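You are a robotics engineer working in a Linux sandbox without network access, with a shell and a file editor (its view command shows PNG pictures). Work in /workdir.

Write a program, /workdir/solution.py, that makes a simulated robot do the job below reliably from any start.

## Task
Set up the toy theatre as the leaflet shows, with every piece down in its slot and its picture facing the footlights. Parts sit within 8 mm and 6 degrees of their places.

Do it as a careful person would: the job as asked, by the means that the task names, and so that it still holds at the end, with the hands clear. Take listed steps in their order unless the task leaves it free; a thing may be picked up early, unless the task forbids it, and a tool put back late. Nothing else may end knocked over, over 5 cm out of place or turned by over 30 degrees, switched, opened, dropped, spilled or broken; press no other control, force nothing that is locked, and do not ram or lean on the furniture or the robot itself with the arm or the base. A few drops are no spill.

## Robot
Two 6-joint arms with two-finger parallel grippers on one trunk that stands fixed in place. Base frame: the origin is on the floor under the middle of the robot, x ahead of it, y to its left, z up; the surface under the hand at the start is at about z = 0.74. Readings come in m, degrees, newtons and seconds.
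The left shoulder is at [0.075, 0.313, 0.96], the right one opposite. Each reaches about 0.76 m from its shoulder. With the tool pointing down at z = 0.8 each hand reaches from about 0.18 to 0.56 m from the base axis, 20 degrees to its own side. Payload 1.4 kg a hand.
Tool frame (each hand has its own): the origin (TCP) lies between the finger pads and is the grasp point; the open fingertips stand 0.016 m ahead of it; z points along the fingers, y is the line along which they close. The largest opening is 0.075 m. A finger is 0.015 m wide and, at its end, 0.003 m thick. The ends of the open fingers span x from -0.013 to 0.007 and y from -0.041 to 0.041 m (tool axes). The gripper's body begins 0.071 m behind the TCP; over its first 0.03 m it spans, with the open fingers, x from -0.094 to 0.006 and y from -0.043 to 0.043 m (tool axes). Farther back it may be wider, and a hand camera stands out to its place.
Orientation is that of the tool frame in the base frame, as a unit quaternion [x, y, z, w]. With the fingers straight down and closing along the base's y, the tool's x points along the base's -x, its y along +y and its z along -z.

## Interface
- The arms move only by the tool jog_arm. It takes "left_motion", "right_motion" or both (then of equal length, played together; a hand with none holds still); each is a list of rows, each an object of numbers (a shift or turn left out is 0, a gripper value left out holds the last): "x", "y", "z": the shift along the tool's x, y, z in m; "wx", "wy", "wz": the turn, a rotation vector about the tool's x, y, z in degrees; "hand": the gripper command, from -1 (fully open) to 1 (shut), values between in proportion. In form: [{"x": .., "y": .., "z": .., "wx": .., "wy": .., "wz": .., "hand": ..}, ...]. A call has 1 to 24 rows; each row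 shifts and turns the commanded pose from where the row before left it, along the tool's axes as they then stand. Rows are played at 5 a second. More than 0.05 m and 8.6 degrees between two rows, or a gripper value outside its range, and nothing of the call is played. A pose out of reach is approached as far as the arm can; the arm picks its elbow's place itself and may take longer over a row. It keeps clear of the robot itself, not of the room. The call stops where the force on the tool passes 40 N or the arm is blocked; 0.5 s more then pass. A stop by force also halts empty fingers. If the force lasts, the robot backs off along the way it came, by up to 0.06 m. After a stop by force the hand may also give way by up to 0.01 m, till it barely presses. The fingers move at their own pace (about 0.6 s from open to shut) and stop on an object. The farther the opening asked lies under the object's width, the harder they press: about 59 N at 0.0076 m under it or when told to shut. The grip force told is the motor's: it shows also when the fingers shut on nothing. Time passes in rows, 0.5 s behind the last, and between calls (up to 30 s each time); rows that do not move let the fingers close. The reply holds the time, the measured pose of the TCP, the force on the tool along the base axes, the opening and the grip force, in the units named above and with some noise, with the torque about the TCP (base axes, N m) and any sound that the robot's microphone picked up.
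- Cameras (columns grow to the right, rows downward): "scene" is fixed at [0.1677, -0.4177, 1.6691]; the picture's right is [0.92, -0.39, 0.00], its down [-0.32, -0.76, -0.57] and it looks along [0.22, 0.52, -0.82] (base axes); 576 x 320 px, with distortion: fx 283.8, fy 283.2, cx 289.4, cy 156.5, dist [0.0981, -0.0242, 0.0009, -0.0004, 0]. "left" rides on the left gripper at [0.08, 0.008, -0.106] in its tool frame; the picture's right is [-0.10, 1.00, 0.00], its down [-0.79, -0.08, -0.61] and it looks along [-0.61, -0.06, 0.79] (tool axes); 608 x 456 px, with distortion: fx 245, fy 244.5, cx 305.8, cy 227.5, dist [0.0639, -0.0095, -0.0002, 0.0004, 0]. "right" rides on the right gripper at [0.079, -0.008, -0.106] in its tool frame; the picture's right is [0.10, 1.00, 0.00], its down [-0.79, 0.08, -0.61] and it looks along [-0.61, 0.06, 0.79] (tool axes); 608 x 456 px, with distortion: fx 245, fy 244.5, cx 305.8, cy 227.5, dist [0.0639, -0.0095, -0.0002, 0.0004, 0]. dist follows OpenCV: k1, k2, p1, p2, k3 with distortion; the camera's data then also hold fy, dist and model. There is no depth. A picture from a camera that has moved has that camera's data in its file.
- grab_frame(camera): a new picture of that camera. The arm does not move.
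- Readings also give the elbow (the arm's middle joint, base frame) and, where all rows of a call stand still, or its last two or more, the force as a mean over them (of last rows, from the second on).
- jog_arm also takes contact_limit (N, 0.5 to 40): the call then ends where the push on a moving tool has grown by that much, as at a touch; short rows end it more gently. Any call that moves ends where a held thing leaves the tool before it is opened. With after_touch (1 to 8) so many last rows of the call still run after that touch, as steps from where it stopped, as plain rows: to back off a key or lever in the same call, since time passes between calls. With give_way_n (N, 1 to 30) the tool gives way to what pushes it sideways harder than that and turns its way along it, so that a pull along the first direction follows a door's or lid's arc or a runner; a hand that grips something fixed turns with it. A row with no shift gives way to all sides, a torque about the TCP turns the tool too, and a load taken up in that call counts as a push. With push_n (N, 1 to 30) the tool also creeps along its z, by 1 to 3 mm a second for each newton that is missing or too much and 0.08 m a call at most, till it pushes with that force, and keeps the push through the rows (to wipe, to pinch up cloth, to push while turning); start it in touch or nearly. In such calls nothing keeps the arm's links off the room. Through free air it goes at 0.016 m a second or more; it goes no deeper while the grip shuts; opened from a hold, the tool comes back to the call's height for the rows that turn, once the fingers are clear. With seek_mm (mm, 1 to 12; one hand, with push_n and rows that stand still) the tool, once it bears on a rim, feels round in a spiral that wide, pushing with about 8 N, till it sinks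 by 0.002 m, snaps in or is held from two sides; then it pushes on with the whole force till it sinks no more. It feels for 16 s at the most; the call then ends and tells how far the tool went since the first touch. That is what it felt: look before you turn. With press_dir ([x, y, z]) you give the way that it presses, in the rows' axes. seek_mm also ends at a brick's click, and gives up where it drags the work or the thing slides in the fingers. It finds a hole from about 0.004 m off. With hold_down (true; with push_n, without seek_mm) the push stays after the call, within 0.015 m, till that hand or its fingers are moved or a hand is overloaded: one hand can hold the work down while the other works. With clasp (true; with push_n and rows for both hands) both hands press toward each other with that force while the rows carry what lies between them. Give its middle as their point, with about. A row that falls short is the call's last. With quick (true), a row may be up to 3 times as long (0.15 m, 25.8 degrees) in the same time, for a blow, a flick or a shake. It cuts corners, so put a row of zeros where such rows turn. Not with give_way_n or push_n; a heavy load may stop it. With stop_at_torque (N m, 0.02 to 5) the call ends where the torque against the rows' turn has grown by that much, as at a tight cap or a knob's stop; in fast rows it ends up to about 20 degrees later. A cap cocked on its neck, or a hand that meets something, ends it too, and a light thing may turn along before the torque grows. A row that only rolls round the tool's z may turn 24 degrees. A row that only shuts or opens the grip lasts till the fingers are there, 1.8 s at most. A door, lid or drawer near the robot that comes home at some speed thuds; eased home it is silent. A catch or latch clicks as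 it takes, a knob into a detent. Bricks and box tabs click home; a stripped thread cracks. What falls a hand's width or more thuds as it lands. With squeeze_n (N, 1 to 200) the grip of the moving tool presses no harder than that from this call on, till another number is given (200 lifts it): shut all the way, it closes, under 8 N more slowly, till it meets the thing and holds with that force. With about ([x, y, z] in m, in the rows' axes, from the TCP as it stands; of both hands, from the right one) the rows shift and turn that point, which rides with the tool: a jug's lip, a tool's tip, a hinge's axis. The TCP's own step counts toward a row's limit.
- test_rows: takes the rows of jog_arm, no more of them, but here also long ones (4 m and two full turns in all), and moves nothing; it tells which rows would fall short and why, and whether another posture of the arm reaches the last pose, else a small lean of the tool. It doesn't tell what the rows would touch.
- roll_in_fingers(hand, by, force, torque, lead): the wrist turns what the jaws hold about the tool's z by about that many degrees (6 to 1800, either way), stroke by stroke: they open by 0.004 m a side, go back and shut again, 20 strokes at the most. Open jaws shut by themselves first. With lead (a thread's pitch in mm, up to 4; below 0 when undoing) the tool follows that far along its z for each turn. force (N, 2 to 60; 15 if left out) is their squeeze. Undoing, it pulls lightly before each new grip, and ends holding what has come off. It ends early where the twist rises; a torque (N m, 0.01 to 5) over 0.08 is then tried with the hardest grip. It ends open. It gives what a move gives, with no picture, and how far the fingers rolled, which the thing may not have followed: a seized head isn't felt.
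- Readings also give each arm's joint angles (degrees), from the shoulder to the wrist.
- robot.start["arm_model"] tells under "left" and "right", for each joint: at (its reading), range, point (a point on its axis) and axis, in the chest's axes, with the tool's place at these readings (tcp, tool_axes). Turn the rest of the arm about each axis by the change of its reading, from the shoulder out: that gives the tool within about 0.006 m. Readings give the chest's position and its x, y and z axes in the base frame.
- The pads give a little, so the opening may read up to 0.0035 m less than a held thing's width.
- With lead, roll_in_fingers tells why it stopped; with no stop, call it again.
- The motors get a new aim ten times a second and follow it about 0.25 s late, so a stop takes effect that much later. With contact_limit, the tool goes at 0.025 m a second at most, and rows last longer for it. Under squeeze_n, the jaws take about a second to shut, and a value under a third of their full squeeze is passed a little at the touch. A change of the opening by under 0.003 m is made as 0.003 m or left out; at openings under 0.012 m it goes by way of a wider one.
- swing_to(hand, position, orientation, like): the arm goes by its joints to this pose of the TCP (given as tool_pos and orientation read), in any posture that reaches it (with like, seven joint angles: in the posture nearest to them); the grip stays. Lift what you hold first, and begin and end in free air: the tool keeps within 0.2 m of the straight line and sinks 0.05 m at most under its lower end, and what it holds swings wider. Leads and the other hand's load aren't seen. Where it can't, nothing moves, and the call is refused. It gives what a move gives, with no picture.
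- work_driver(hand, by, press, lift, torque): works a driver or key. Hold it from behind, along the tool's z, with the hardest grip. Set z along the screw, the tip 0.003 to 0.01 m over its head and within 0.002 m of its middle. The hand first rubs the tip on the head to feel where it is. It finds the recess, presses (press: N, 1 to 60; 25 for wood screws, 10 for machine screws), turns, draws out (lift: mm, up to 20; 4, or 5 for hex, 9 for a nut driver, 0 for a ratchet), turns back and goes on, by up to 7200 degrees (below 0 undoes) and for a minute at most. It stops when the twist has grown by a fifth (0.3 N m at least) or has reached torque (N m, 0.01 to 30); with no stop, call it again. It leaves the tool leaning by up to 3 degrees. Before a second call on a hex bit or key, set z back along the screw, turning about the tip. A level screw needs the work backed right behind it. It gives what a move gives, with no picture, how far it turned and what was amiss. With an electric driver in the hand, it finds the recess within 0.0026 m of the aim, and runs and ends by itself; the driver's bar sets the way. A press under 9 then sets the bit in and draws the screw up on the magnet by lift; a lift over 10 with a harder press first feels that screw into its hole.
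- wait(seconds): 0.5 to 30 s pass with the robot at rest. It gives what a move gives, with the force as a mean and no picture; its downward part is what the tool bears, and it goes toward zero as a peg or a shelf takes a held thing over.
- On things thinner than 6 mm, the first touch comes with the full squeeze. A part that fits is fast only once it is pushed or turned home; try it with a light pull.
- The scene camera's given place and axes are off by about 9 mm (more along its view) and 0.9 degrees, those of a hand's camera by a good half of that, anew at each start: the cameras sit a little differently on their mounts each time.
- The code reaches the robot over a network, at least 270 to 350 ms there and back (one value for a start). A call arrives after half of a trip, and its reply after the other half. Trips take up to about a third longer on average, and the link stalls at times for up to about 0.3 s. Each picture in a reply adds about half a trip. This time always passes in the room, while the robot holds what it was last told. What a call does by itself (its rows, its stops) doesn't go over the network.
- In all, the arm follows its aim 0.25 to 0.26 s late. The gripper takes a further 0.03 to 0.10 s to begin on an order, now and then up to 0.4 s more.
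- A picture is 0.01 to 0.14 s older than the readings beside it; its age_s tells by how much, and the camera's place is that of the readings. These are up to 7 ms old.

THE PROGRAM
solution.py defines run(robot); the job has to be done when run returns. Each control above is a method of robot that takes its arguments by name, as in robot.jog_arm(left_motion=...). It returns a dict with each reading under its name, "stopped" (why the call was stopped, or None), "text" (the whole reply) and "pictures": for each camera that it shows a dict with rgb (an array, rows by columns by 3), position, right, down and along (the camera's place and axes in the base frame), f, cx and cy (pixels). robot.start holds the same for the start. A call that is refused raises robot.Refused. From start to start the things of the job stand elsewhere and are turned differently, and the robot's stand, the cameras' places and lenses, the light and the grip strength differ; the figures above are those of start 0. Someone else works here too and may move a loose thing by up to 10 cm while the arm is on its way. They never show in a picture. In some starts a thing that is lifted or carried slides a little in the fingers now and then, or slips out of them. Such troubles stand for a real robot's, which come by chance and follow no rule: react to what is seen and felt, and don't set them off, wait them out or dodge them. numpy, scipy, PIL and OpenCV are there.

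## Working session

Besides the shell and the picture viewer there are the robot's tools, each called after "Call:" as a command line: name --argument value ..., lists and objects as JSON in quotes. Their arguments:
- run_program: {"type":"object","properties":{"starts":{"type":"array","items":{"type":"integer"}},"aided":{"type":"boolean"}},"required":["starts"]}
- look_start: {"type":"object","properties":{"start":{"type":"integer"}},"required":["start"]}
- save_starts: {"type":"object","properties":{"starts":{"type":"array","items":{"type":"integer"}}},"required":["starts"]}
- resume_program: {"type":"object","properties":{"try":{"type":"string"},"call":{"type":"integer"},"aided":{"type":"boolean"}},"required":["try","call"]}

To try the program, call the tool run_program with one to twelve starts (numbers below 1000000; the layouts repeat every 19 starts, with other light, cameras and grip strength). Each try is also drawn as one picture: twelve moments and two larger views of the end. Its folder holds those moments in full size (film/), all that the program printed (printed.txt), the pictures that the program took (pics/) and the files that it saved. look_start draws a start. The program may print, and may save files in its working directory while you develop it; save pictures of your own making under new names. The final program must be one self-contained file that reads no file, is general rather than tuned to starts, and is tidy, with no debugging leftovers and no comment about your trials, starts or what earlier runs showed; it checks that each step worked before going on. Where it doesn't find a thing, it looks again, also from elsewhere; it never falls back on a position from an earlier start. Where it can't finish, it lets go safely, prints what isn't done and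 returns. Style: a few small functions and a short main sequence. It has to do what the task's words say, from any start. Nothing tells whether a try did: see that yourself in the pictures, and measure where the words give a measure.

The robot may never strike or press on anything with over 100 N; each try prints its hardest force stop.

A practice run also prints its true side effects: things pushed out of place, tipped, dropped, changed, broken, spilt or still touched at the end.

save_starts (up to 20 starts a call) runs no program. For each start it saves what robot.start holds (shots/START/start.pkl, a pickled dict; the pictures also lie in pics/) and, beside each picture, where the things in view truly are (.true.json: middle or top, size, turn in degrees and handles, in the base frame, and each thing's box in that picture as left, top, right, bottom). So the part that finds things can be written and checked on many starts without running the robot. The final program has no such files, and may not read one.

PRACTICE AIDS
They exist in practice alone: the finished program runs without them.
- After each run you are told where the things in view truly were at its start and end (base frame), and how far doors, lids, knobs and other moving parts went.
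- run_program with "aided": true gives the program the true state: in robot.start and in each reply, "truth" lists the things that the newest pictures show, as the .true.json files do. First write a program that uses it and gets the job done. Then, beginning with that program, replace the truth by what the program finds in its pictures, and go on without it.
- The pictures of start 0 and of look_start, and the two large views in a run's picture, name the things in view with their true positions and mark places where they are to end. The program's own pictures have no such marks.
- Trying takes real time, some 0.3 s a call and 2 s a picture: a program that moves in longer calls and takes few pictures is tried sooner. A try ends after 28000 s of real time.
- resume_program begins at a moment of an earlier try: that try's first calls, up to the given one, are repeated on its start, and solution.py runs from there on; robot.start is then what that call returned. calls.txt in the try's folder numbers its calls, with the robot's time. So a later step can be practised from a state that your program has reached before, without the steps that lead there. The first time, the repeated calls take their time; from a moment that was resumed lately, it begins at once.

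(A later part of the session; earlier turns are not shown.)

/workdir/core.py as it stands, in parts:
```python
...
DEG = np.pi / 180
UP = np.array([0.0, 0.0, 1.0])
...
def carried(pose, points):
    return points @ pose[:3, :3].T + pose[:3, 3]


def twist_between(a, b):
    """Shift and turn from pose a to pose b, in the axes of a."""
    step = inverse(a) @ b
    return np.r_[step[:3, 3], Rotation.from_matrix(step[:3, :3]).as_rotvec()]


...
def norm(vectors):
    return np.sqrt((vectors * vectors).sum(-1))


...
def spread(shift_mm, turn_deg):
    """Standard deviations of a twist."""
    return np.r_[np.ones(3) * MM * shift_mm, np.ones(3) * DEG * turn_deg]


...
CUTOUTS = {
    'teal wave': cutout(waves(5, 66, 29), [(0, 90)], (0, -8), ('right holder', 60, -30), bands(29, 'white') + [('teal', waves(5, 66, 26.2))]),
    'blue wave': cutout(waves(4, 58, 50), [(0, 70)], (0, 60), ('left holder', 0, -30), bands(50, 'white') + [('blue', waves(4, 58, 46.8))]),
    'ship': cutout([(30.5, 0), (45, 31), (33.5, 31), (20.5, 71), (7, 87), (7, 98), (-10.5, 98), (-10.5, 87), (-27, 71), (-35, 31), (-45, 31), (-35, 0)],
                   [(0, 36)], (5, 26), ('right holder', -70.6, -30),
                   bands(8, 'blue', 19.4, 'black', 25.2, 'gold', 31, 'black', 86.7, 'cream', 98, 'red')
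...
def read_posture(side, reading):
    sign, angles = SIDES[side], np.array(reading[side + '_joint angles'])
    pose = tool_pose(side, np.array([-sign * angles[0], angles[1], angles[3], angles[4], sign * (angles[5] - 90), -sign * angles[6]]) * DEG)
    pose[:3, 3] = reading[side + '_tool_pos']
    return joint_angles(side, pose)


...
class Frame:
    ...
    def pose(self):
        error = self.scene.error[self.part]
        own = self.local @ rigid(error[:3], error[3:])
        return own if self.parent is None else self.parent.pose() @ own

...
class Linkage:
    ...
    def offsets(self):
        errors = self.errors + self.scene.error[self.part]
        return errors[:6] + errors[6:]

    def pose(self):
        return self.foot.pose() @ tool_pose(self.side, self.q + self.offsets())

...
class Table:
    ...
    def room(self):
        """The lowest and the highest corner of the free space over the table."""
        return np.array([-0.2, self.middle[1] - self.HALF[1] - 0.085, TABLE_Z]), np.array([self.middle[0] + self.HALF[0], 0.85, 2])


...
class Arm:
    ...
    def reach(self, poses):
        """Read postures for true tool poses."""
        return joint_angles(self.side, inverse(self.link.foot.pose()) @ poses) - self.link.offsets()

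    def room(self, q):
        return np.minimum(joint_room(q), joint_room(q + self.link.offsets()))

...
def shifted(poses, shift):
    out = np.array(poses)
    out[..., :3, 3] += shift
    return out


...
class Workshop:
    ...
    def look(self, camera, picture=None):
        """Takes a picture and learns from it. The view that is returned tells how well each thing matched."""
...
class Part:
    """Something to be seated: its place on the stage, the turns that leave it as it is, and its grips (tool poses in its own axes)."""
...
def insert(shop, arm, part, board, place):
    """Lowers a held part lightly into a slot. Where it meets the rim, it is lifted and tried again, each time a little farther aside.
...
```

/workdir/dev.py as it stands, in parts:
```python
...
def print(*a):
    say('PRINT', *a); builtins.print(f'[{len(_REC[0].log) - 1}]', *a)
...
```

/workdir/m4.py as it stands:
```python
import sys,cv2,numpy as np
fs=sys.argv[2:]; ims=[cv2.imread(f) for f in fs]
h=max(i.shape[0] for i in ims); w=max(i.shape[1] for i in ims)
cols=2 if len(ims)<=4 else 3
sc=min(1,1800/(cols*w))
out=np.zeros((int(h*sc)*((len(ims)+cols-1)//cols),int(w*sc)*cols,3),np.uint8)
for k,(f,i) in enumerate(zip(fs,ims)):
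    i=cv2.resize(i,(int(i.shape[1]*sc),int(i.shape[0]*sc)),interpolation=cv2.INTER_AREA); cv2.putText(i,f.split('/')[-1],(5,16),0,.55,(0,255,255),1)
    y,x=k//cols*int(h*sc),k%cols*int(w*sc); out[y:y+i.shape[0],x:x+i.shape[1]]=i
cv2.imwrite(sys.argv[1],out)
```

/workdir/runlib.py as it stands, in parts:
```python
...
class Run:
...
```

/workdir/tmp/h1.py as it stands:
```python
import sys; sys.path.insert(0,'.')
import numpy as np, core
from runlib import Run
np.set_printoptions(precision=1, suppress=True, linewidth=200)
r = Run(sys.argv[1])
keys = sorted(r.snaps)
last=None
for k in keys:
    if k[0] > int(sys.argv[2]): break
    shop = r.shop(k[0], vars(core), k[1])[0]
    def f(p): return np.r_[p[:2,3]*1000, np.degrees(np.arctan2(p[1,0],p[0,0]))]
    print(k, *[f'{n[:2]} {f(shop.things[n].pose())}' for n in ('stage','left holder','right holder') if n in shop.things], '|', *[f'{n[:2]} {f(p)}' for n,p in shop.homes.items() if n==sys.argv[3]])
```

View /workdir/runs/020_start39/film.png

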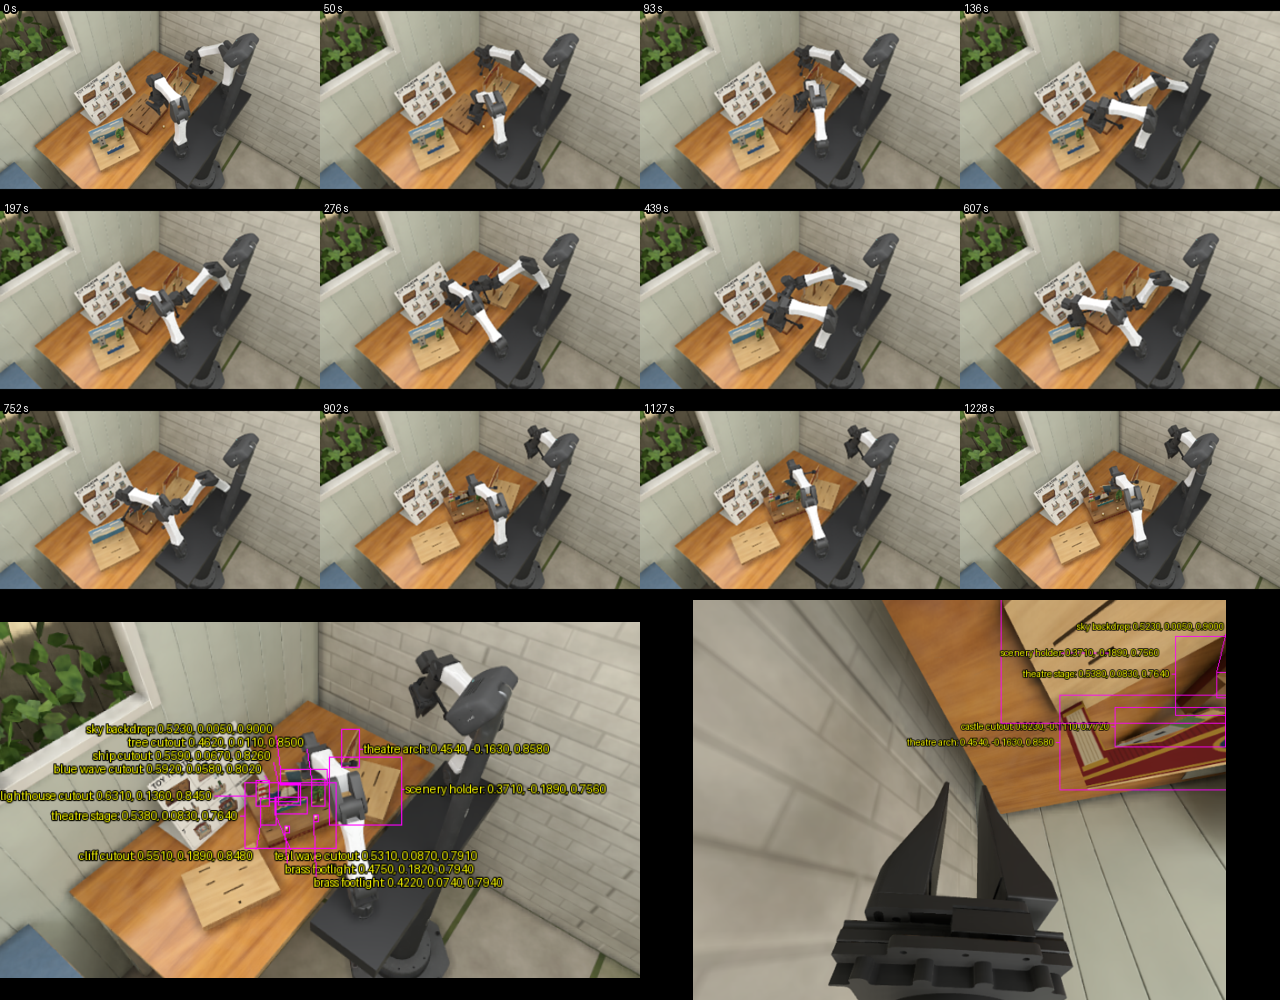

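```bash
cd /workdir && cat > tmp/w3.py <<'E'
import sys; sys.path.insert(0,'.')
import numpy as np, core, time
from core import *
from runlib import Run
np.set_printoptions(precision=1, suppress=True, linewidth=200)
r = Run('runs/020_start39')
for i in range(333,346):
    n,k,x=r.L[i]
    if n=='jog_arm':
        side='left' if 'left_motion' in k else 'right'
        print(i, side, len(k[side+'_motion']), 'q', read_posture(side,x)/DEG, 'pos', np.array(x[side+'_tool_pos'])*1000, 'F', x[side+'_force'], 'M', x[side+'_moment'], x[side+'_finger_gap'], x['stopped'])
shop, cam, pic = r.shop(335, vars(core)); shop.look(cam, pic)
arm=shop.arms['left']; print('offsets', arm.link.offsets()/DEG)
arm.link.q=read_posture('left', r.L[337][2])
for h in (0,.01,.02,.03,.04): q=arm.reach(shifted(arm.pose(),UP*h)); print(h, q/DEG, arm.room(q)/DEG)
part=Part('sky', CUTOUTS['sky'].seat); T=shop.things['sky'].pose()@part.grips[111]
for h in (0,.03): q=arm.reach(shifted(T,UP*h)); print('plan', h, q/DEG, arm.room(q)/DEG)
shop, cam, pic = r.shop(329, vars(core)); shop.look(cam, pic); arm=shop.arms['left']; T=shop.things['sky'].pose()@part.grips[111]; print('offsets', arm.link.offsets()/DEG)
for h in (0,.03): q=arm.reach(shifted(T,UP*h)); print('plan329', h, q/DEG, arm.room(q)/DEG)
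E
python3 tmp/w3.py; ls runs/020_start39/v3[3-9]*; python3 m4.py tmp/m.png runs/020_start39/v335_left.jpg runs/020_start39/v345_right.jpg runs/020_start39/v383_right.jpg runs/020_start39/v393_right.jpg
```

```text
334 left 7 q [ 17.4  49.5  40.2  63.6  23.1 -47.8] pos [570.9 497.1 965.3] F [-7.9, -1.7, -3.2] M [-0.01, -0.09, 0.03] 0.0221 None
336 left 8 q [ 18.5  52.5  42.2  58.5  22.7 -46.5] pos [579.5 510.  932.7] F [-4.4, -1.4, -2.0] M [0.02, 0.02, 0.05] 0.0221 None
337 left 1 q [ 18.5  53.   41.4  58.8  22.6 -46.3] pos [580.8 510.3 932.7] F [-6.8, -3.2, 0.2] M [0.12, -0.03, 0.15] 0.0044 None
338 left 1 q [ 18.5  53.   41.3  58.8  22.6 -46.4] pos [580.9 510.3 932.7] F [-6.4, -3.0, 0.2] M [0.09, -0.03, 0.17] 0.0044 None
339 right 24 q [ 50.3  -4.2  75.5 -28.7 -41.3  39.6] pos [ 374.7  -59.9 1495.7] F [0.4, 0.6, -0.9] M [0.11, -0.05, 0.05] 0.0221 None
340 right 22 q [-25.  -12.9 100.   70.3   0.2   0.1] pos [ 290.4 -406.6 1050.4] F [2.2, -0.3, 0.9] M [-0.04, 0.0, -0.08] 0.0221 None
341 left 24 q [ -2.3  23.5  77.7  31.3   4.6 -71.4] pos [ 605.4  249.4 1039.4] F [8.3, 3.1, 3.7] M [0.33, 0.17, -0.02] 0.0044 None
342 left 20 q [-27.2   6.5 107.8  23.9 -18.3 -80.4] pos [ 406.4   16.9 1008.7] F [0.2, 2.3, 9.2] M [0.26, -1.09, 0.33] 0.0047 None
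343 right 24 q [ 72.4 -35.4 131.8  57.2 -61.6 102.9] pos [ 243.7 -136.9 1041.2] F [-1.7, 2.4, 1.5] M [-0.04, 0.04, 0.0] 0.0221 None
344 right 2 q [ 77.2 -36.1 133.   57.2 -64.9 108.4] pos [ 235.1 -127.1 1045.3] F [-0.6, 0.8, 0.5] M [-0.02, 0.08, 0.01] 0.0221 None
offsets [ 0.5  0.6  0.4  5.8 -1.1  2.3]
0 [ 18.5  53.   41.4  58.8  22.6 -46.3] 13.370655456479101
0.01 [ 18.5  53.9  37.4  61.9  22.6 -46.3] 9.390374160693796
0.02 [ 18.5  55.3  32.4  65.4  22.6 -46.3] 4.396908389434348
0.03 [ 18.5  57.8  25.2  70.1  22.6 -46.3] -2.8229087545447102
0.04 [ 18.5  62.6  13.4  77.2  22.6 -46.3] -14.615667013328615
plan 0 [ 18.5  52.7  41.6  58.4  22.6 -46.3] 13.590228471817596
plan 0.03 [ 18.5  57.4  25.5  69.6  22.6 -46.3] -2.4776692485593292
offsets [ 0.3  0.3  0.1  5.5 -0.9  2.2]
plan329 0 [ 18.9  48.4  50.1  54.9  22.3 -46. ] 22.117534411249064
plan329 0.03 [ 19.   50.5  39.4  63.5  22.3 -46. ] 11.406959467717545
runs/020_start39/v333_left.jpg
runs/020_start39/v335_left.jpg
runs/020_start39/v345_right.jpg
runs/020_start39/v383_right.jpg
runs/020_start39/v393_right.jpg
runs/020_start39/v395_scene.jpg
```

View /workdir/tmp/m.png

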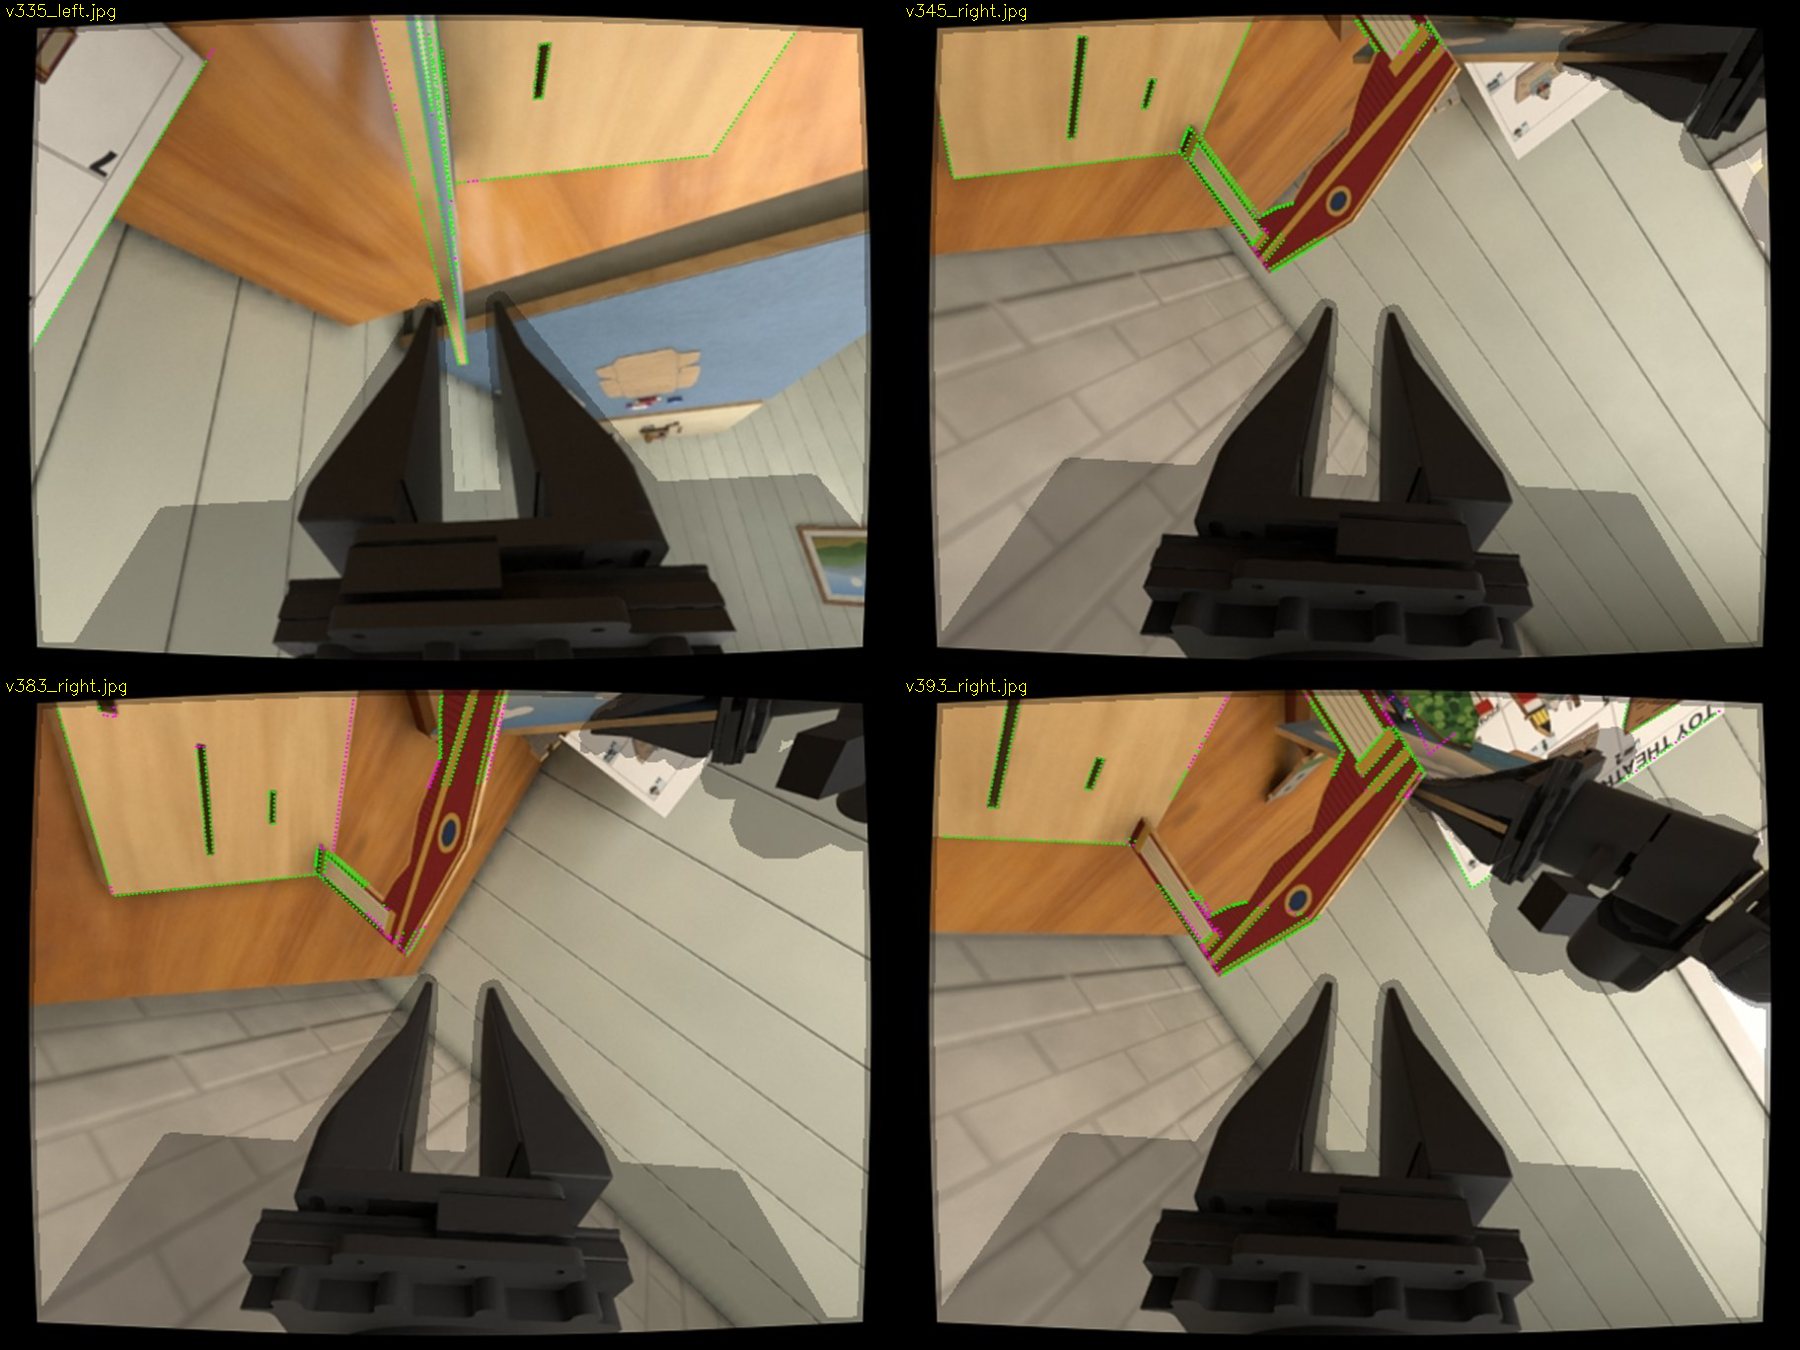

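```bash
cd /workdir && python3 tmp/h1.py runs/020_start39 336 "x" 2>&1 | awk 'NR%14==1 || NR>128' | cut -c1-110 | tail -16; echo; awk -F'[][ ]' '$2>=316 && $2<=335' runs/020_start42/dev.txt | grep -v "off_pl" | cut -c1-210;  awk -F'[][ ]' '$2>=350' runs/020_start42/dev.txt | grep -v "off_pl" | cut -c1-210
```

```text
(0, 'left') st [473.3 145.4 -86.9] le [ 453.8  491.8 -113.4] ri [ 384.  -195.1  -81.8] |
(30, 'left') st [483.6 141.  -86.5] le [ 460.2  488.2 -112.7] ri [ 396.5 -202.   -81.4] |
(71, 'left') st [483.7 140.7 -86.6] le [ 461.3  488.1 -112.9] ri [ 396.5 -202.3  -81.5] |
(111, 'right') st [486.4 139.3 -86.7] le [ 464.9  487.1 -113. ] ri [ 396.4 -202.2  -81.6] |
(149, 'right') st [485.2 139.5 -86.8] le [ 464.6  486.8 -113.3] ri [ 396.7 -201.9  -81.7] |
(196, 'right') st [483.1 140.9 -86.8] le [ 461.3  488.6 -112.9] ri [ 396.5 -201.6  -81.7] |
(240, 'left') st [482.3 140.4 -86.5] le [ 460.7  488.4 -112.9] ri [ 395.5 -202.8  -81.5] |
(283, 'left') st [483.2 141.7 -86.6] le [ 460.7  489.1 -112.9] ri [ 396.  -202.   -81.6] |
(325, 'right') st [483.  141.4 -86.6] le [ 461.3  488.3 -113. ] ri [ 396.3 -201.   -81.6] |

[316 800s]   line left miss [ 0.  -0.9 -0.6] [ 0.2 -0.   0.3] F [1.2, 0.4, 1.4]
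[317 800s] look right stage:0.90 leaflet:0.86 cliff:0.74  grip[ 1.3  0.   1.  -0.   0.2  0. ] seat[ 0.4 26.6 -0.1  0.1 -0.3  0. ]
[318 803s]   line left miss [ 0.4 -0.4  0.8] [-0.4  0.1 -0.4] F [0.1, -0.4, 1.1]
[319 803s] look right stage:0.89 leaflet:0.90 cliff:0.78  grip[ 1.1  0.   1.  -0.   0.2  0. ] seat[ 0.1 12.6 -0.6 -0.   0.5 -0.1]
[320 808s]   line left miss [-0.   0.1  0.1] [-0.1 -0.   0.1] F [0.4, -0.4, 1.0]
[322 811s]   line left miss [-0.1  0.7 -0.2] [ 0.2 -0.1 -0.1] F [1.1, 0.6, 0.0]
[322 811s] CHECK_SLOT  cliff stage [-100.  -36.    0.]
[323 811s] look left stage:0.89 cliff:0.59 right h:0.89 left ho:0.98 leaflet:0.93 
[324 811s] look right stage:0.89 leaflet:0.79 
[324 811s] TAKE  sky
[324 811s]   first_grip  sky -> (6.79 left 303) cpu 0.1
[324 811s]   grip [ 76. 152.   0.] z [ 0.34 -0.94  0.  ] y [0. 0. 1.]
[324 811s] GRASP  left sky 303 [0. 0. 0.]
[328 823s] look left stage:0.97 left ho:1.00 leaflet:0.77 
[330 826s] look left left ho:0.99 stage:0.95 leaflet:1.00 
[331 830s]   line left miss [-0.9 -2.3  3.7] [ 0.   0.1 -0.1] F [4.3, 3.0, 0.7]
[332 831s]   got [ 3.7  0.  -1.5  0.   0.1  0. ] gap 0.0045
[332 831s] HOLD left sky [ 79. 155.   0.]
[333 834s]   line left miss [-1.4 -0.8 -1.7] [-0.2  0.1  0.1] F [0.5, -0.4, -2.9]
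[333 834s] INSERT  left sky stage [ 0. 96.  0.]
[333 834s] PRINT sky: a place is beyond the left arm
[334 835s] INSERT  left sky stage [ 0. 96.  0.]
[334 835s] PRINT sky: a place is beyond the left arm
[335 836s] INSERT  left sky stage [ 0. 96.  0.]
[335 836s] PRINT sky: a place is beyond the left arm
[350 853s] INSERT  left sky stage [ 0. 96.  0.]
[350 853s] PRINT sky: a place is beyond the left arm
[351 854s] INSERT  left sky stage [ 0. 96.  0.]
[351 854s] PRINT sky: a place is beyond the left arm
[352 856s] FINISH  
[352 856s] LAY_DOWN  left sky [495. 510. 786.]
[354 861s] look left left ho:1.00 leaflet:0.71  grip[ 0.  0. -0.  0.  0.  0.]
[355 864s]   line left miss [-0.7 -1.9 -1.6] [-0.4 -0.5 -0.4] F [0.4, -1.0, 0.4]
[357 868s]   line left miss [ 0.7 -1.3  2.8] [0.6 0.2 0.2] F [0.5, -2.4, -0.4]
[361 888s] PRINT Not done: sky, arch
```

```bash
cd /workdir && cat > tmp/w4.py <<'E'
import sys; sys.path.insert(0,'.')
import numpy as np, core, time
from core import *
from runlib import Run
np.set_printoptions(precision=1, suppress=True, linewidth=200)
r = Run('runs/020_start39')
for c in (0, 13, 111, 240, 329, 333, 335):
    shop, cam, pic = r.shop(c, vars(core), 'right' if c==0 else None); 
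    for k in range(2):
        h=shop.things['left holder']; a=shop.arms['left']
        print(c, k, 'holder', h.pose()[:3,3]*1000, 'tilt', h.pose()[:2,2]/DEG, 'sky', shop.things['sky'].local[:3,3]*1000, 'off', a.link.offsets()/DEG, 'foot', a.link.foot.local[:3,3]*1000, 'sd', np.sqrt(np.diag(shop.scene.covariance)[h.part][:2])*1000)
        if c<329: break
        if k==0: shop.look(cam, pic)
E
python3 tmp/w4.py; python3 m4.py tmp/m.png runs/020_start39/v333_left.jpg runs/020_start39/v329_left.jpg; awk -F'[][ ]' '$2>=476 && $2<=549' runs/020_start40/dev.txt | cut -c1-190
```

```text
0 0 holder [461.4 484.8 772.1] tilt [-0. -0.] sky [ 0. 90.  0.] off [-0.2  0.6  0.4  4.  -0.3  2.2] foot [13.2 -5.  -0.4] sd [3.7 4.1]
13 0 holder [460.5 488.5 772.1] tilt [-0. -0.] sky [-0.3 89.9 -0.1] off [ 0.2 -0.2  0.6  5.3 -0.6  2.4] foot [20.9 -3.8 -4. ] sd [2.5 3.5]
111 0 holder [464.9 487.1 772. ] tilt [-0. -0.] sky [-0.4 90.1 -0. ] off [-0.1  0.1  0.7  5.7 -0.8  2.2] foot [23.1  2.7 -6. ] sd [1.8 2.5]
240 0 holder [460.7 488.4 771.9] tilt [-0. -0.] sky [-0.3 90.1 -0. ] off [ 0.4  0.3  0.3  5.5 -0.8  2.2] foot [22.8  2.2 -6. ] sd [2.2 2.8]
329 0 holder [461.3 488.3 772. ] tilt [-0. -0.] sky [-0.3 90.   0. ] off [ 0.4  0.3  0.1  5.6 -0.9  2.3] foot [23.1  2.7 -6.9] sd [2.2 2.7]
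329 1 holder [461.2 488.3 772. ] tilt [-0. -0.] sky [-0.3 90.   0. ] off [ 0.3  0.3  0.1  5.5 -0.9  2.2] foot [23.2  2.8 -6.9] sd [2.2 2.7]
333 0 holder [461.2 488.3 772. ] tilt [-0. -0.] sky [-0.3 90.   0. ] off [ 0.3  0.3  0.2  5.6 -0.8  2.3] foot [23.2  2.8 -6.9] sd [2.3 2.8]
333 1 holder [470.3 490.4 772. ] tilt [-0. -0.] sky [-0.3 90.   0. ] off [ 0.2  0.4  0.3  5.8 -1.1  2.2] foot [23.6  2.4 -6.9] sd [2.3 2.6]
335 0 holder [470.3 490.4 772. ] tilt [-0. -0.] sky [-0.3 90.   0. ] off [ 0.3  0.4  0.2  5.7 -1.   2.2] foot [23.6  2.4 -6.9] sd [2.3 2.6]
335 1 holder [472.5 490.4 772. ] tilt [-0. -0.] sky [-0.3 90.   0. ] off [ 0.5  0.6  0.4  5.8 -1.1  2.3] foot [23.4  2.4 -6.8] sd [2.1 2.6]
[476 1103s]   got [ 1.2  0.  -0.1  0.  -0.2  0. ] gap 0.0047
[476 1103s] HOLD right arch [-87. 136.   0.]
[477 1106s]   line right miss [-1.1 -0.4  1.1] [ 0.3 -0.2 -0.1] F [-6.4, 1.0, -2.6]
[477 1106s] INSERT  right arch stage [  0. -72.   0.]
[481 1121s] look right stage:0.89 left ho:0.99  grip[0. 0. 0. 0. 0. 0.] seat[-6.3 48.2 -1.2  0.3  0.2 -0.6]
[484 1133s] look left stage:0.85 left ho:0.95 right h:0.90 leaflet:0.88 arch:0.97  grip[ 2.   0.2 -1.2 -0.2  0.2  0. ] seat[-9.3 47.4 -2.   0.4  0.2 -0.8]
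[486 1136s] look right stage:0.91 left ho:0.99  grip[ 2.   0.2 -1.2 -0.2  0.2  0. ] seat[-1.6 31.5 -2.3  0.2  0.1 -0. ]
[487 1138s]   line right miss [1.3 4.4 2. ] [ 0.  -0.4  0. ] F [2.8, 3.2, 0.6]
[488 1138s] look left stage:0.84 left ho:0.98 leaflet:0.85 arch:0.98  grip[ 1.   0.2 -1.2 -0.2  0.2 -0. ] seat[-3.8 28.1 -1.4 -0.  -0.2 -0.3]
[489 1142s]   line right miss [0.5 1.2 1.1] [-0.1  0.2 -0.1] F [2.5, 3.9, 1.7]
[490 1142s] look left stage:0.87 left ho:0.97 leaflet:0.88 arch:0.97  grip[ 0.9  0.3 -1.2 -0.1  0.2 -0.1] seat[-0.6 13.  -1.  -0.1  0.1  0.2]
[490 1142s]   off_place arch [ -1. -71.  13.] [  0. -72.   0.] -> ([-0.6  1. ] 0.0134) cpu 0.0
[491 1146s]   line right miss [-0.3  1.   1.2] [-0.1  0.1  0. ] F [4.3, 3.4, 0.9]
[491 1146s]   off_place arch [ -1. -72.   0.] [  0. -72.   0.] -> ([-1.3  0.4] 0.000619) cpu 0.0
[493 1149s]   line right miss [-0.7  1.5  2. ] [0.1 0.2 0.2] F [2.1, 1.6, -1.4]
[493 1149s] CHECK_SLOT  arch stage [  0. -72.   0.]
[494 1149s] look left stage:0.92 left ho:0.97 leaflet:0.82 
[494 1149s]   off_place arch [ -1. -71.  -0.] [  0. -72.   0.] -> ([-0.6 -0.2] -7.59e-05) cpu 0.0
[494 1149s] PRINT arch: the arch is not down in its slot
[494 1149s]   off_place arch [ -1. -71.  -0.] [  0. -72.   0.] -> ([-0.6 -0.2] -7.59e-05) cpu 0.0
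[494 1149s] TAKE  arch
[494 1149s]   first_grip  arch -> (1.5 right 130) cpu 0.2
[494 1149s]   grip [  0. 180.   0.] z [-0.64 -0.77  0.  ] y [0. 0. 1.]
[494 1149s] GRASP  right arch 130 [0. 0. 0.]
[497 1156s] look right stage:0.91 left ho:0.96 
[499 1159s] look right stage:0.92 left ho:0.99 
[500 1162s]   line right miss [-0.6  2.   0.3] [ 0.  -0.1 -0. ] F [-1.7, -1.8, 0.1]
[501 1164s]   got [0.1 0.  2.4 0.  0.2 0. ] gap 0.0044
[501 1164s] HOLD right arch [ -1. 178.   0.]
[502 1167s]   line right miss [ 0.4 -1.2 -2.7] [-0.2  0.3  0.1] F [-2.7, -1.4, -2.1]
[502 1167s] INSERT  right arch stage [  0. -72.   0.]
[504 1168s] look right stage:0.89 left ho:0.98  grip[ 0.  0.  0.  0. -0.  0.] seat[-3.  57.2  8.1  0.  -0.5 -0.9]
[505 1168s] look left stage:0.88 left ho:0.97 arch:0.97  grip[ 0.8  0.1  0.   0.   0.2 -0.1] seat[-4.4 57.8  8.1  0.  -0.6 -1.1]
[507 1172s] look right stage:0.89 left ho:0.99  grip[ 0.7  0.1  0.1  0.   0.2 -0.1] seat[ 0.2 33.4  2.1 -0.3  0.   0.3]
[508 1174s]   line right miss [ 0.2 -0.5  0.8] [0.1 0.2 0.2] F [2.9, 1.4, 0.5]
[509 1174s] look left stage:0.87 left ho:0.97 leaflet:0.81 arch:0.98  grip[ 0.6  0.1 -0.5  0.1  0.1 -0.1] seat[ 1.6 26.8  0.5 -0.2 -0.2  0.4]
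[510 1177s]   line right miss [-0.1  0.8 -2.3] [-0.1  0.2 -0.2] F [3.3, 0.9, 0.4]
[511 1177s] look left stage:0.86 left ho:0.96 leaflet:0.76 arch:0.97  grip[ 0.2  0.2 -0.4  0.1  0.1 -0.2] seat[ 0.7  9.2 -0.5  0.   0.1  0.2]
[511 1177s]   off_place arch [  1. -71.   9.] [  0. -72.   0.] -> ([0.8 0.5] 0.00958) cpu 0.0
[512 1181s]   line right miss [-0.   0.2  0.5] [ 0.1  0.  -0. ] F [0.8, -0.3, 0.5]
[512 1181s]   off_place arch [  1. -71.  -0.] [  0. -72.   0.] -> ([0.7 0.7] -0.000399) cpu 0.0
[514 1185s]   line right miss [-0.5  1.1  3.5] [ 0.4 -0.5 -0.6] F [0.1, 1.0, -1.9]
[514 1185s] CHECK_SLOT  arch stage [  0. -72.   0.]
[515 1185s] look left stage:0.93 left ho:0.97 leaflet:0.80 
[515 1185s]   off_place arch [ -0. -71.  -0.] [  0. -72.   0.] -> ([-0.2  0. ] -9.85e-05) cpu 0.0
[515 1185s] PRINT arch: the arch is not down in its slot
[515 1185s]   off_place arch [ -0. -71.  -0.] [  0. -72.   0.] -> ([-0.2  0. ] -9.85e-05) cpu 0.0
[515 1185s] TAKE  arch
[515 1185s]   first_grip  arch -> (1.51 left 471) cpu 0.2
[515 1185s]   grip [  0. 180.   0.] z [ 0.64 -0.77  0.  ] y [-0. -0. -1.]
[515 1185s] GRASP  left arch 471 [0. 0. 0.]
[520 1199s] look left stage:0.88 right h:0.98 leaflet:1.00 
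[522 1202s] look left stage:0.89 right h:0.94 leaflet:1.00 
[523 1205s]   line left miss [-1.2 -0.4  2.3] [ 0.1 -0.2  0.3] F [3.1, -0.2, 2.6]
[524 1206s]   got [-1.7  0.  -0.8  0.  -0.2  0. ] gap 0.0044
[524 1206s] HOLD left arch [  1. 182.   0.]
[525 1209s]   line left miss [-0.2  1.2 -2.2] [0.1 0.1 0.1] F [-4.7, 2.9, -3.3]
[525 1209s] INSERT  left arch stage [  0. -72.   0.]
[527 1211s] look left stage:0.89 right h:0.95 leaflet:1.00  grip[ 0.  0.  0.  0. -0.  0.] seat[-2.  48.6  5.6 -0.6 -0.1 -0.2]
[529 1216s] look right stage:0.90 left ho:0.97 right h:0.99 leaflet:0.84 arch:0.98  grip[ 0.5 -0.1 -0.3 -0.1  0.1  0.1] seat[-0.7 48.7  6.2 -0.8 -0.  -0.1]
[531 1219s] look left stage:0.88 right h:0.98 leaflet:1.00  grip[ 0.5 -0.1 -0.2 -0.2  0.1  0.1] seat[-3.1 34.2  2.8 -0.2 -0.2 -0.4]
[532 1222s]   line left miss [-0.8  1.  -1.6] [ 0.2  0.3 -0.3] F [2.4, -1.8, 0.1]
[533 1222s] look right stage:0.89 left ho:0.98 right h:1.00 leaflet:0.86 arch:0.98  grip[ 0.8 -0.  -0.4 -0.1  0.1  0.1] seat[-1.8 25.2  2.7 -0.4  0.2 -0.4]
[534 1225s]   line left miss [-0.4  0.1  0.8] [-0.   0.2  0.3] F [3.2, -3.4, -0.5]
[535 1225s] look right stage:0.90 left ho:0.99 right h:1.00 leaflet:0.87 arch:0.99  grip[ 0.6 -0.  -0.6 -0.1  0.1  0.2] seat[-0.8 12.2 -0.2  0.2 -0.2 -0.2]
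[535 1225s]   off_place arch [ -1. -72.  12.] [  0. -72.   0.] -> ([-0.9  0.3] 0.0126) cpu 0.0
[536 1229s]   line left miss [ 0.  -1.   0.2] [-0.  -0.2  0. ] F [-1.1, 0.4, 0.7]
[536 1229s]   off_place arch [  1. -72.  -1.] [  0. -72.   0.] -> ([0.6 0.5] -0.000423) cpu 0.0
[538 1232s]   line left miss [ 0.4 -1.3  2.9] [-0.1 -0.3  0.4] F [-0.3, -0.8, -1.8]
[538 1232s] CHECK_SLOT  arch stage [  0. -72.   0.]
[539 1232s] look right stage:0.94 lightho:0.62 left ho:0.97 right h:1.00 leaflet:0.85 
[539 1232s]   off_place arch [ -1. -72.  -0.] [  0. -72.   0.] -> ([-0.8  0.9] -0.000309) cpu 0.0
[542 1241s] look left stage:0.94 left ho:0.97 right h:0.98 leaflet:0.88 
[545 1251s] look right stage:0.95 right h:1.00 left ho:0.98 leaflet:0.71 
[547 1259s] FINISH  
[549 1264s] PRINT The theatre is set up.
```

```bash
cd /workdir && cat > tmp/w5.py <<'E'
import sys; sys.path.insert(0,'.')
import numpy as np, core, time
from core import *
from runlib import Run
np.set_printoptions(precision=1, suppress=True, linewidth=200)
r = Run('runs/020_start40'); part=Part('arch', CUTOUTS['arch'].seat)
for c in (494, 515, 539):
    shop, cam, pic = r.shop(c, vars(core)); shop.look(cam, pic)
    local=shop.things['arch'].local; o=norm(carried(local, part.points) - carried(part.seat, part.points))
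    print(c, twist_between(part.seat, local)/spread(1,1), 'max', o.max()*1000, 'mean', o.mean()*1000)
E
python3 tmp/w5.py; awk -F'[][ ]' '$2>=55 && $2<=200' runs/020_start40/dev.txt | grep -v "  line" | cut -c1-190 | awk 'NR<46'
```

```text
494 [-0.5 -0.4 -0.6 -2.2 -0.  -0.1] max 8.028135715389915 mean 4.419037488341063
515 [-0.2 -0.3 -0.8 -2.1 -0.1 -0.1] max 8.05741936934321 mean 4.462222124449701
539 [-0.7 -0.4 -0.1  1.8 -0.3  0.1] max 6.00715124407585 mean 3.2824834316732754
[55 133s] look left left ho:0.94 stage:0.94 right h:0.87 ship:0.56 leaflet:0.86 second :0.92  grip[ 5.  -0.1 -5.8 -0.   7.8  0. ] seat[ 0.1 23.5  0.8 -0.6 99.7 -0.5]
[57 135s] look left left ho:0.93 stage:0.94 right h:0.86 ship:0.45 leaflet:0.86 second :0.96  grip[ 5.4 -0.1 -6.3  0.   7.5  0. ] seat[  0.2  17.7  -0.9  -0.4 100.3  -0.4]
[59 139s] look left left ho:0.93 stage:0.90 right h:0.86 ship:0.55 leaflet:0.87 second :0.81  grip[ 5.5 -0.  -6.5  0.1  7.2 -0. ] seat[ 0.8 10.1  0.9 -0.2 99.5 -0.3]
[59 139s]   off_place second footlight [ -59. -101.   10.] [ -60. -100.    0.] -> ([ 0.8 -0.9] 0.0101) cpu 0.0
[60 143s]   off_place second footlight [-58. -99.  10.] [ -60. -100.    0.] -> ([1.6 0.7] 0.0095) cpu 0.0
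[61 143s] look left left ho:0.92 stage:0.90 right h:0.85 ship:0.34 leaflet:0.86 second :0.85  grip[ 5.7 -0.1 -6.6  0.1  6.9  0. ] seat[  1.1  10.   -0.1  -0.1 100.1   0.1]
[61 143s]   off_place second footlight [ -59. -100.   10.] [ -60. -100.    0.] -> ([1.1 0.1] 0.01) cpu 0.0
[62 147s]   off_place second footlight [ -59. -100.    9.] [ -60. -100.    0.] -> ([1.4 0.6] 0.00912) cpu 0.0
[63 147s] look left left ho:0.93 stage:0.90 right h:0.87 ship:0.55 leaflet:0.87 second :0.88  grip[ 5.9 -0.  -6.7  0.1  6.5 -0. ] seat[ 1.7 10.   0.3  0.5 99.5 -0.2]
[63 147s]   off_place second footlight [ -58. -100.   10.] [ -60. -100.    0.] -> ([ 1.6 -0.3] 0.00996) cpu 0.0
[64 152s]   off_place second footlight [ -58. -100.    9.] [ -60. -100.    0.] -> ([1.5 0.6] 0.00947) cpu 0.0
[64 152s]   off_place second footlight [ -58. -100.    9.] [ -60. -100.    0.] -> ([1.5 0.6] 0.00947) cpu 0.0
[66 154s] look left left ho:0.94 stage:0.93 right h:0.89 leaflet:0.81 second :0.81  grip[ 6.  -0.  -6.9  0.2  6.4 -0.1] seat[ 2.7 24.5  0.9  0.9 99.1 -0.5]
[68 156s] look left left ho:0.93 stage:0.93 right h:0.87 ship:0.56 leaflet:0.92 second :0.93  grip[ 6.1  0.  -7.1  0.3  6.3 -0.1] seat[  0.7  19.6  -0.1  -0.  100.   -0. ]
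[70 160s] look left left ho:0.92 stage:0.91 right h:0.87 ship:0.46 leaflet:0.98 second :0.88  grip[ 6.3  0.1 -7.3  0.4  6.  -0.2] seat[ -0.4   9.6   0.9  -0.3 100.   -0.5]
[70 160s]   off_place second footlight [ -60. -101.   10.] [ -60. -100.    0.] -> ([-0.5 -1. ] 0.00963) cpu 0.0
[71 164s]   off_place second footlight [ -59. -100.    9.] [ -60. -100.    0.] -> ([0.7 0.1] 0.00921) cpu 0.0
[72 164s] look left left ho:0.93 stage:0.88 right h:0.86 ship:0.45 leaflet:0.97 second :0.84  grip[ 6.4  0.1 -7.3  0.3  5.8 -0.1] seat[ -0.2   9.6   0.1  -0.1 100.3   0.1]
[72 164s]   off_place second footlight [ -60. -100.   10.] [ -60. -100.    0.] -> ([-0.2 -0.1] 0.00962) cpu 0.0
[73 168s]   off_place second footlight [-59. -99.   9.] [ -60. -100.    0.] -> ([0.8 1. ] 0.00939) cpu 0.0
[74 168s] look left left ho:0.93 stage:0.87 right h:0.87 ship:0.60 leaflet:0.95 second :0.88  grip[ 6.7  0.1 -7.5  0.4  5.7 -0.2] seat[ 0.3  9.6 -0.7  0.4 99.8  0.4]
[74 168s]   off_place second footlight [-60. -99.  10.] [ -60. -100.    0.] -> ([0.3 0.8] 0.00962) cpu 0.0
[75 172s]   off_place second footlight [-60. -99.   9.] [ -60. -100.    0.] -> ([-0.2  1.2] 0.00916) cpu 0.0
[75 172s]   off_place second footlight [-60. -99.   9.] [ -60. -100.    0.] -> ([-0.2  1.2] 0.00916) cpu 0.0
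[77 174s] look left left ho:0.93 stage:0.94 right h:0.88 leaflet:0.97 second :0.88  grip[ 6.7  0.1 -7.5  0.4  5.6 -0.2] seat[-0.4 24.1  1.   1.1 99.2 -0.5]
[79 177s] look left left ho:0.92 stage:0.92 right h:0.87 ship:0.61 leaflet:0.97 second :0.92  grip[ 6.8  0.2 -7.6  0.5  5.5 -0.2] seat[ -0.2  18.8   0.5  -0.  100.2  -0.1]
[81 180s] look left left ho:0.92 stage:0.90 right h:0.87 ship:0.49 leaflet:0.97 second :0.92  grip[ 6.9  0.1 -7.7  0.5  5.3 -0.2] seat[-1.3  9.5  0.3 -0.3 99.8 -0.7]
[81 180s]   off_place second footlight [ -61. -100.    9.] [ -60. -100.    0.] -> ([-1.3 -0.4] 0.00948) cpu 0.0
[82 184s]   off_place second footlight [ -61. -100.    9.] [ -60. -100.    0.] -> ([-0.6  0.1] 0.00922) cpu 0.0
[83 184s] look left left ho:0.92 stage:0.89 right h:0.86 ship:0.39 leaflet:0.96 second :0.92  grip[ 7.1  0.2 -7.8  0.5  5.3 -0.3] seat[ -1.2   9.5  -0.7   0.2 100.2   0.2]
[83 184s]   off_place second footlight [-61. -99.  10.] [ -60. -100.    0.] -> ([-1.2  0.8] 0.00953) cpu 0.0
[84 189s]   off_place second footlight [ -61. -100.    9.] [ -60. -100.    0.] -> ([-1.  -0.3] 0.00916) cpu 0.0
[85 189s] look left left ho:0.93 stage:0.89 right h:0.87 ship:0.62 leaflet:0.98 second :0.92  grip[ 7.3  0.2 -7.9  0.5  5.1 -0.3] seat[-1.4  9.3  0.3 -0.  99.5 -0.3]
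[85 189s]   off_place second footlight [ -61. -100.    9.] [ -60. -100.    0.] -> ([-1.5 -0.3] 0.00934) cpu 0.0
[86 193s]   off_place second footlight [-59. -96.   9.] [ -60. -100.    0.] -> ([1.  3.8] 0.00939) cpu 0.0
[86 193s]   off_place second footlight [-59. -96.   9.] [ -60. -100.    0.] -> ([1.  3.8] 0.00939) cpu 0.0
[88 195s] look left left ho:0.92 stage:0.94 right h:0.89 leaflet:0.98 second :0.96  grip[ 7.2  0.2 -8.   0.6  5.  -0.3] seat[ 0.7 24.  -2.2  1.2 99.4  0.6]
[90 197s] look left left ho:0.93 stage:0.92 right h:0.90 leaflet:0.98 second :0.81  grip[ 7.2  0.3 -8.   0.7  4.8 -0.4] seat[  0.7  18.9  -1.    0.  100.1  -0.2]
[92 200s] look left left ho:0.92 stage:0.90 right h:0.87 ship:0.61 leaflet:0.98 second :0.81  grip[ 7.2  0.3 -7.9  0.7  4.6 -0.4] seat[  0.8   9.3  -0.2  -0.2 100.   -0.3]
[92 200s]   off_place second footlight [ -59. -100.    9.] [ -60. -100.    0.] -> ([0.8 0.2] 0.0093) cpu 0.0
[93 204s]   off_place second footlight [-59. -99.   9.] [ -60. -100.    0.] -> ([1.2 1.5] 0.00895) cpu 0.0
[94 204s] look left left ho:0.93 stage:0.85 right h:0.88 leaflet:0.95 second :0.88  grip[ 7.3  0.3 -7.8  0.7  4.6 -0.4] seat[ 1.3  9.5 -0.4  0.3 99.9  0.1]
[94 204s]   off_place second footlight [ -59. -100.    9.] [ -60. -100.    0.] -> ([1.3 0.5] 0.00945) cpu 0.0
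[95 209s]   off_place second footlight [ -58. -100.    9.] [ -60. -100.    0.] -> ([2.1 0.1] 0.0091) cpu 0.0
[96 209s] look left left ho:0.92 stage:0.88 right h:0.89 leaflet:0.98 second :0.88  grip[ 7.2  0.3 -7.8  0.8  4.6 -0.4] seat[ 2.2  9.5  0.3  0.5 99.7  0.5]
```

```bash
cd /workdir && awk -F'[][ ]' '$2>=36 && $2<=59' runs/020_start40/dev.txt | grep -v "off_pl" | cut -c1-190; awk -F'[][ ]' '$2>=160 && $2<=196' runs/020_start40/dev.txt | grep -v "off_pl\|  line" | cut -c1-190; python3 m4.py tmp/m.png runs/020_start40/v04[5-9]_left.jpg runs/020_start40/v05[13]_left.jpg runs/020_start40/v061_left.jpg; ls runs/020_start40/v0[45]*
```

```text
[36 91s]   line right miss [-0.1  0.9  0.3] [ 0.4 -0.1  0. ] F [-1.0, -0.3, 2.4]
[38 94s]   line right miss [0.8 0.3 0.7] [ 0.1 -0.1 -0. ] F [-0.2, -0.4, -1.2]
[38 94s] CHECK_SLOT  first footlight stage [  60. -100.    0.]
[39 94s] look left left ho:0.95 stage:0.98 leaflet:0.61 
[41 100s] look right stage:0.87 left ho:0.87 leaflet:1.00 
[41 100s]   first_grip  second footlight -> (6.53 left 34) cpu 0.3
[41 100s] TAKE  second footlight
[41 100s]   first_grip  second footlight -> (6.53 left 34) cpu 0.3
[41 100s]   grip [ 6. 29.  0.] z [-0.5  -0.87  0.  ] y [0. 0. 1.]
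[41 100s] GRASP  left second footlight 34 [0. 0. 0.]
[44 108s] look left stage:0.78 left ho:1.00 second :0.95 leaflet:0.95 
[46 111s] look left stage:0.88 left ho:1.00 leaflet:0.96 
[47 114s]   line left miss [-0.1  0.5  1. ] [-0.3 -0.2  0.1] F [-5.3, 1.6, 0.6]
[48 115s]   got [ -10.1   -0.     3.6  -90.3   -0.  -155.7] gap 0.0122
[48 115s] HOLD left second footlight [-5. 31. -0.]
[49 118s]   line left miss [-2.1  0.6 -5.6] [-0.2  0.4  0.1] F [1.2, -0.7, -2.3]
[50 119s]   line left miss [-0.4 -0.3  0.7] [-0.  0.  0.] F [7.4, -3.5, -1.4]
[50 119s] INSERT  left second footlight stage [ -60. -100.    0.]
[53 129s] look left left ho:0.92 stage:0.93 right h:0.87 ship:0.29 leaflet:0.76 second :0.92  grip[ 4.5 -0.  -4.6  0.   8.3 -0. ] seat[-3.4 41.6 -6.9  7.5 99.9  5.9]
[55 133s] look left left ho:0.94 stage:0.94 right h:0.87 ship:0.56 leaflet:0.86 second :0.92  grip[ 5.  -0.1 -5.8 -0.   7.8  0. ] seat[ 0.1 23.5  0.8 -0.6 99.7 -0.5]
[56 135s]   line left miss [ 0.2 -1.1 -0.6] [ 0.   0.3 -0. ] F [0.3, 0.6, 0.7]
[57 135s] look left left ho:0.93 stage:0.94 right h:0.86 ship:0.45 leaflet:0.86 second :0.96  grip[ 5.4 -0.1 -6.3  0.   7.5  0. ] seat[  0.2  17.7  -0.9  -0.4 100.3  -0.4]
[58 139s]   line left miss [-0.5 -1.6  6.1] [ 0.2 -0.1  0.4] F [2.2, -2.2, 5.6]
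[59 139s] look left left ho:0.93 stage:0.90 right h:0.86 ship:0.55 leaflet:0.87 second :0.81  grip[ 5.5 -0.  -6.5  0.1  7.2 -0. ] seat[ 0.8 10.1  0.9 -0.2 99.5 -0.3]
[160 332s] look left left ho:0.93 stage:0.87 right h:0.90 leaflet:0.97 second :0.84  grip[ 7.9  0.7 -7.6  1.3  3.6 -0.5] seat[  4.2   9.5   2.7   0.2 100.3   0.6]
[162 336s] look left left ho:0.93 stage:0.88 right h:0.92 leaflet:0.98 second :0.85  grip[ 7.8  0.7 -7.5  1.3  3.6 -0.5] seat[ 5.5  9.6  3.2  0.8 99.5  0.9]
[164 342s] PRINT second footlight: the second footlight does not go into its slot
[165 344s] INSERT  left second footlight stage [ -60. -100.    0.]
[167 354s] look left stage:0.96 right h:0.87 leaflet:0.98 second :0.96  grip[ 7.7  0.7 -7.3  1.3  3.7 -0.5] seat[ 5.3 43.7 -4.1  1.9 -1.   1.1]
[169 357s] look left stage:0.93 right h:0.85 leaflet:0.99 second :0.93  grip[ 7.7  0.7 -7.1  1.3  3.7 -0.5] seat[ 1.7 26.3  1.2  0.2 -0.3  0.2]
[171 359s] look left stage:0.95 right h:0.90 leaflet:0.99 second :0.96  grip[ 7.7  0.7 -6.9  1.3  3.7 -0.5] seat[-0.6 18.3  2.3 -0.1 -0.2 -0. ]
[173 362s] look left stage:0.93 right h:0.91 leaflet:1.00 second :0.92  grip[ 7.7  0.7 -6.7  1.3  3.8 -0.5] seat[ 0.4 10.7 -0.2  0.1  0.2  0.4]
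[175 366s] look left stage:0.96 right h:0.89 leaflet:1.00 second :0.96  grip[ 7.5  0.7 -6.5  1.3  3.8 -0.5] seat[ 1.2 10.5 -1.2  0.5 -0.1  0.3]
[178 374s] CHECK_SLOT  second footlight stage [ -60. -100.    0.]
[179 374s] look right right h:0.96 stage:1.00 leaflet:0.68 
[181 378s] look left right h:0.85 stage:0.92 
[181 378s]   better_place  right holder   -> ([ 410. -386.  772.] right ship 274) cpu 24.7
[181 378s] SLIDE  right holder [ 410. -386.  772.] right ship 274
[181 378s]   grip [-24.  36.   0.] z [ 0.17 -0.98  0.  ] y [0. 0. 1.]
[181 378s] GRASP  right ship 274
[184 410s] look right right h:0.84 stage:0.97 leaflet:1.00 
[186 413s] look right right h:0.76 arch:0.39 stage:0.97 leaflet:0.73 
[188 418s]   got [0.9 0.  2.  0.  0.2 0. ] gap 0.0044
[190 422s] look right right h:0.73 teal wa:0.37 ship:0.45 
[192 426s] look right right h:0.72 teal wa:0.35 ship:0.22 stage:0.96 
[194 430s] look right right h:0.72 teal wa:0.40 ship:0.12 stage:1.00 
runs/020_start40/v041_right.jpg
runs/020_start40/v044_left.jpg
runs/020_start40/v046_left.jpg
runs/020_start40/v053_left.jpg
runs/020_start40/v055_left.jpg
runs/020_start40/v057_left.jpg
runs/020_start40/v059_left.jpg
```

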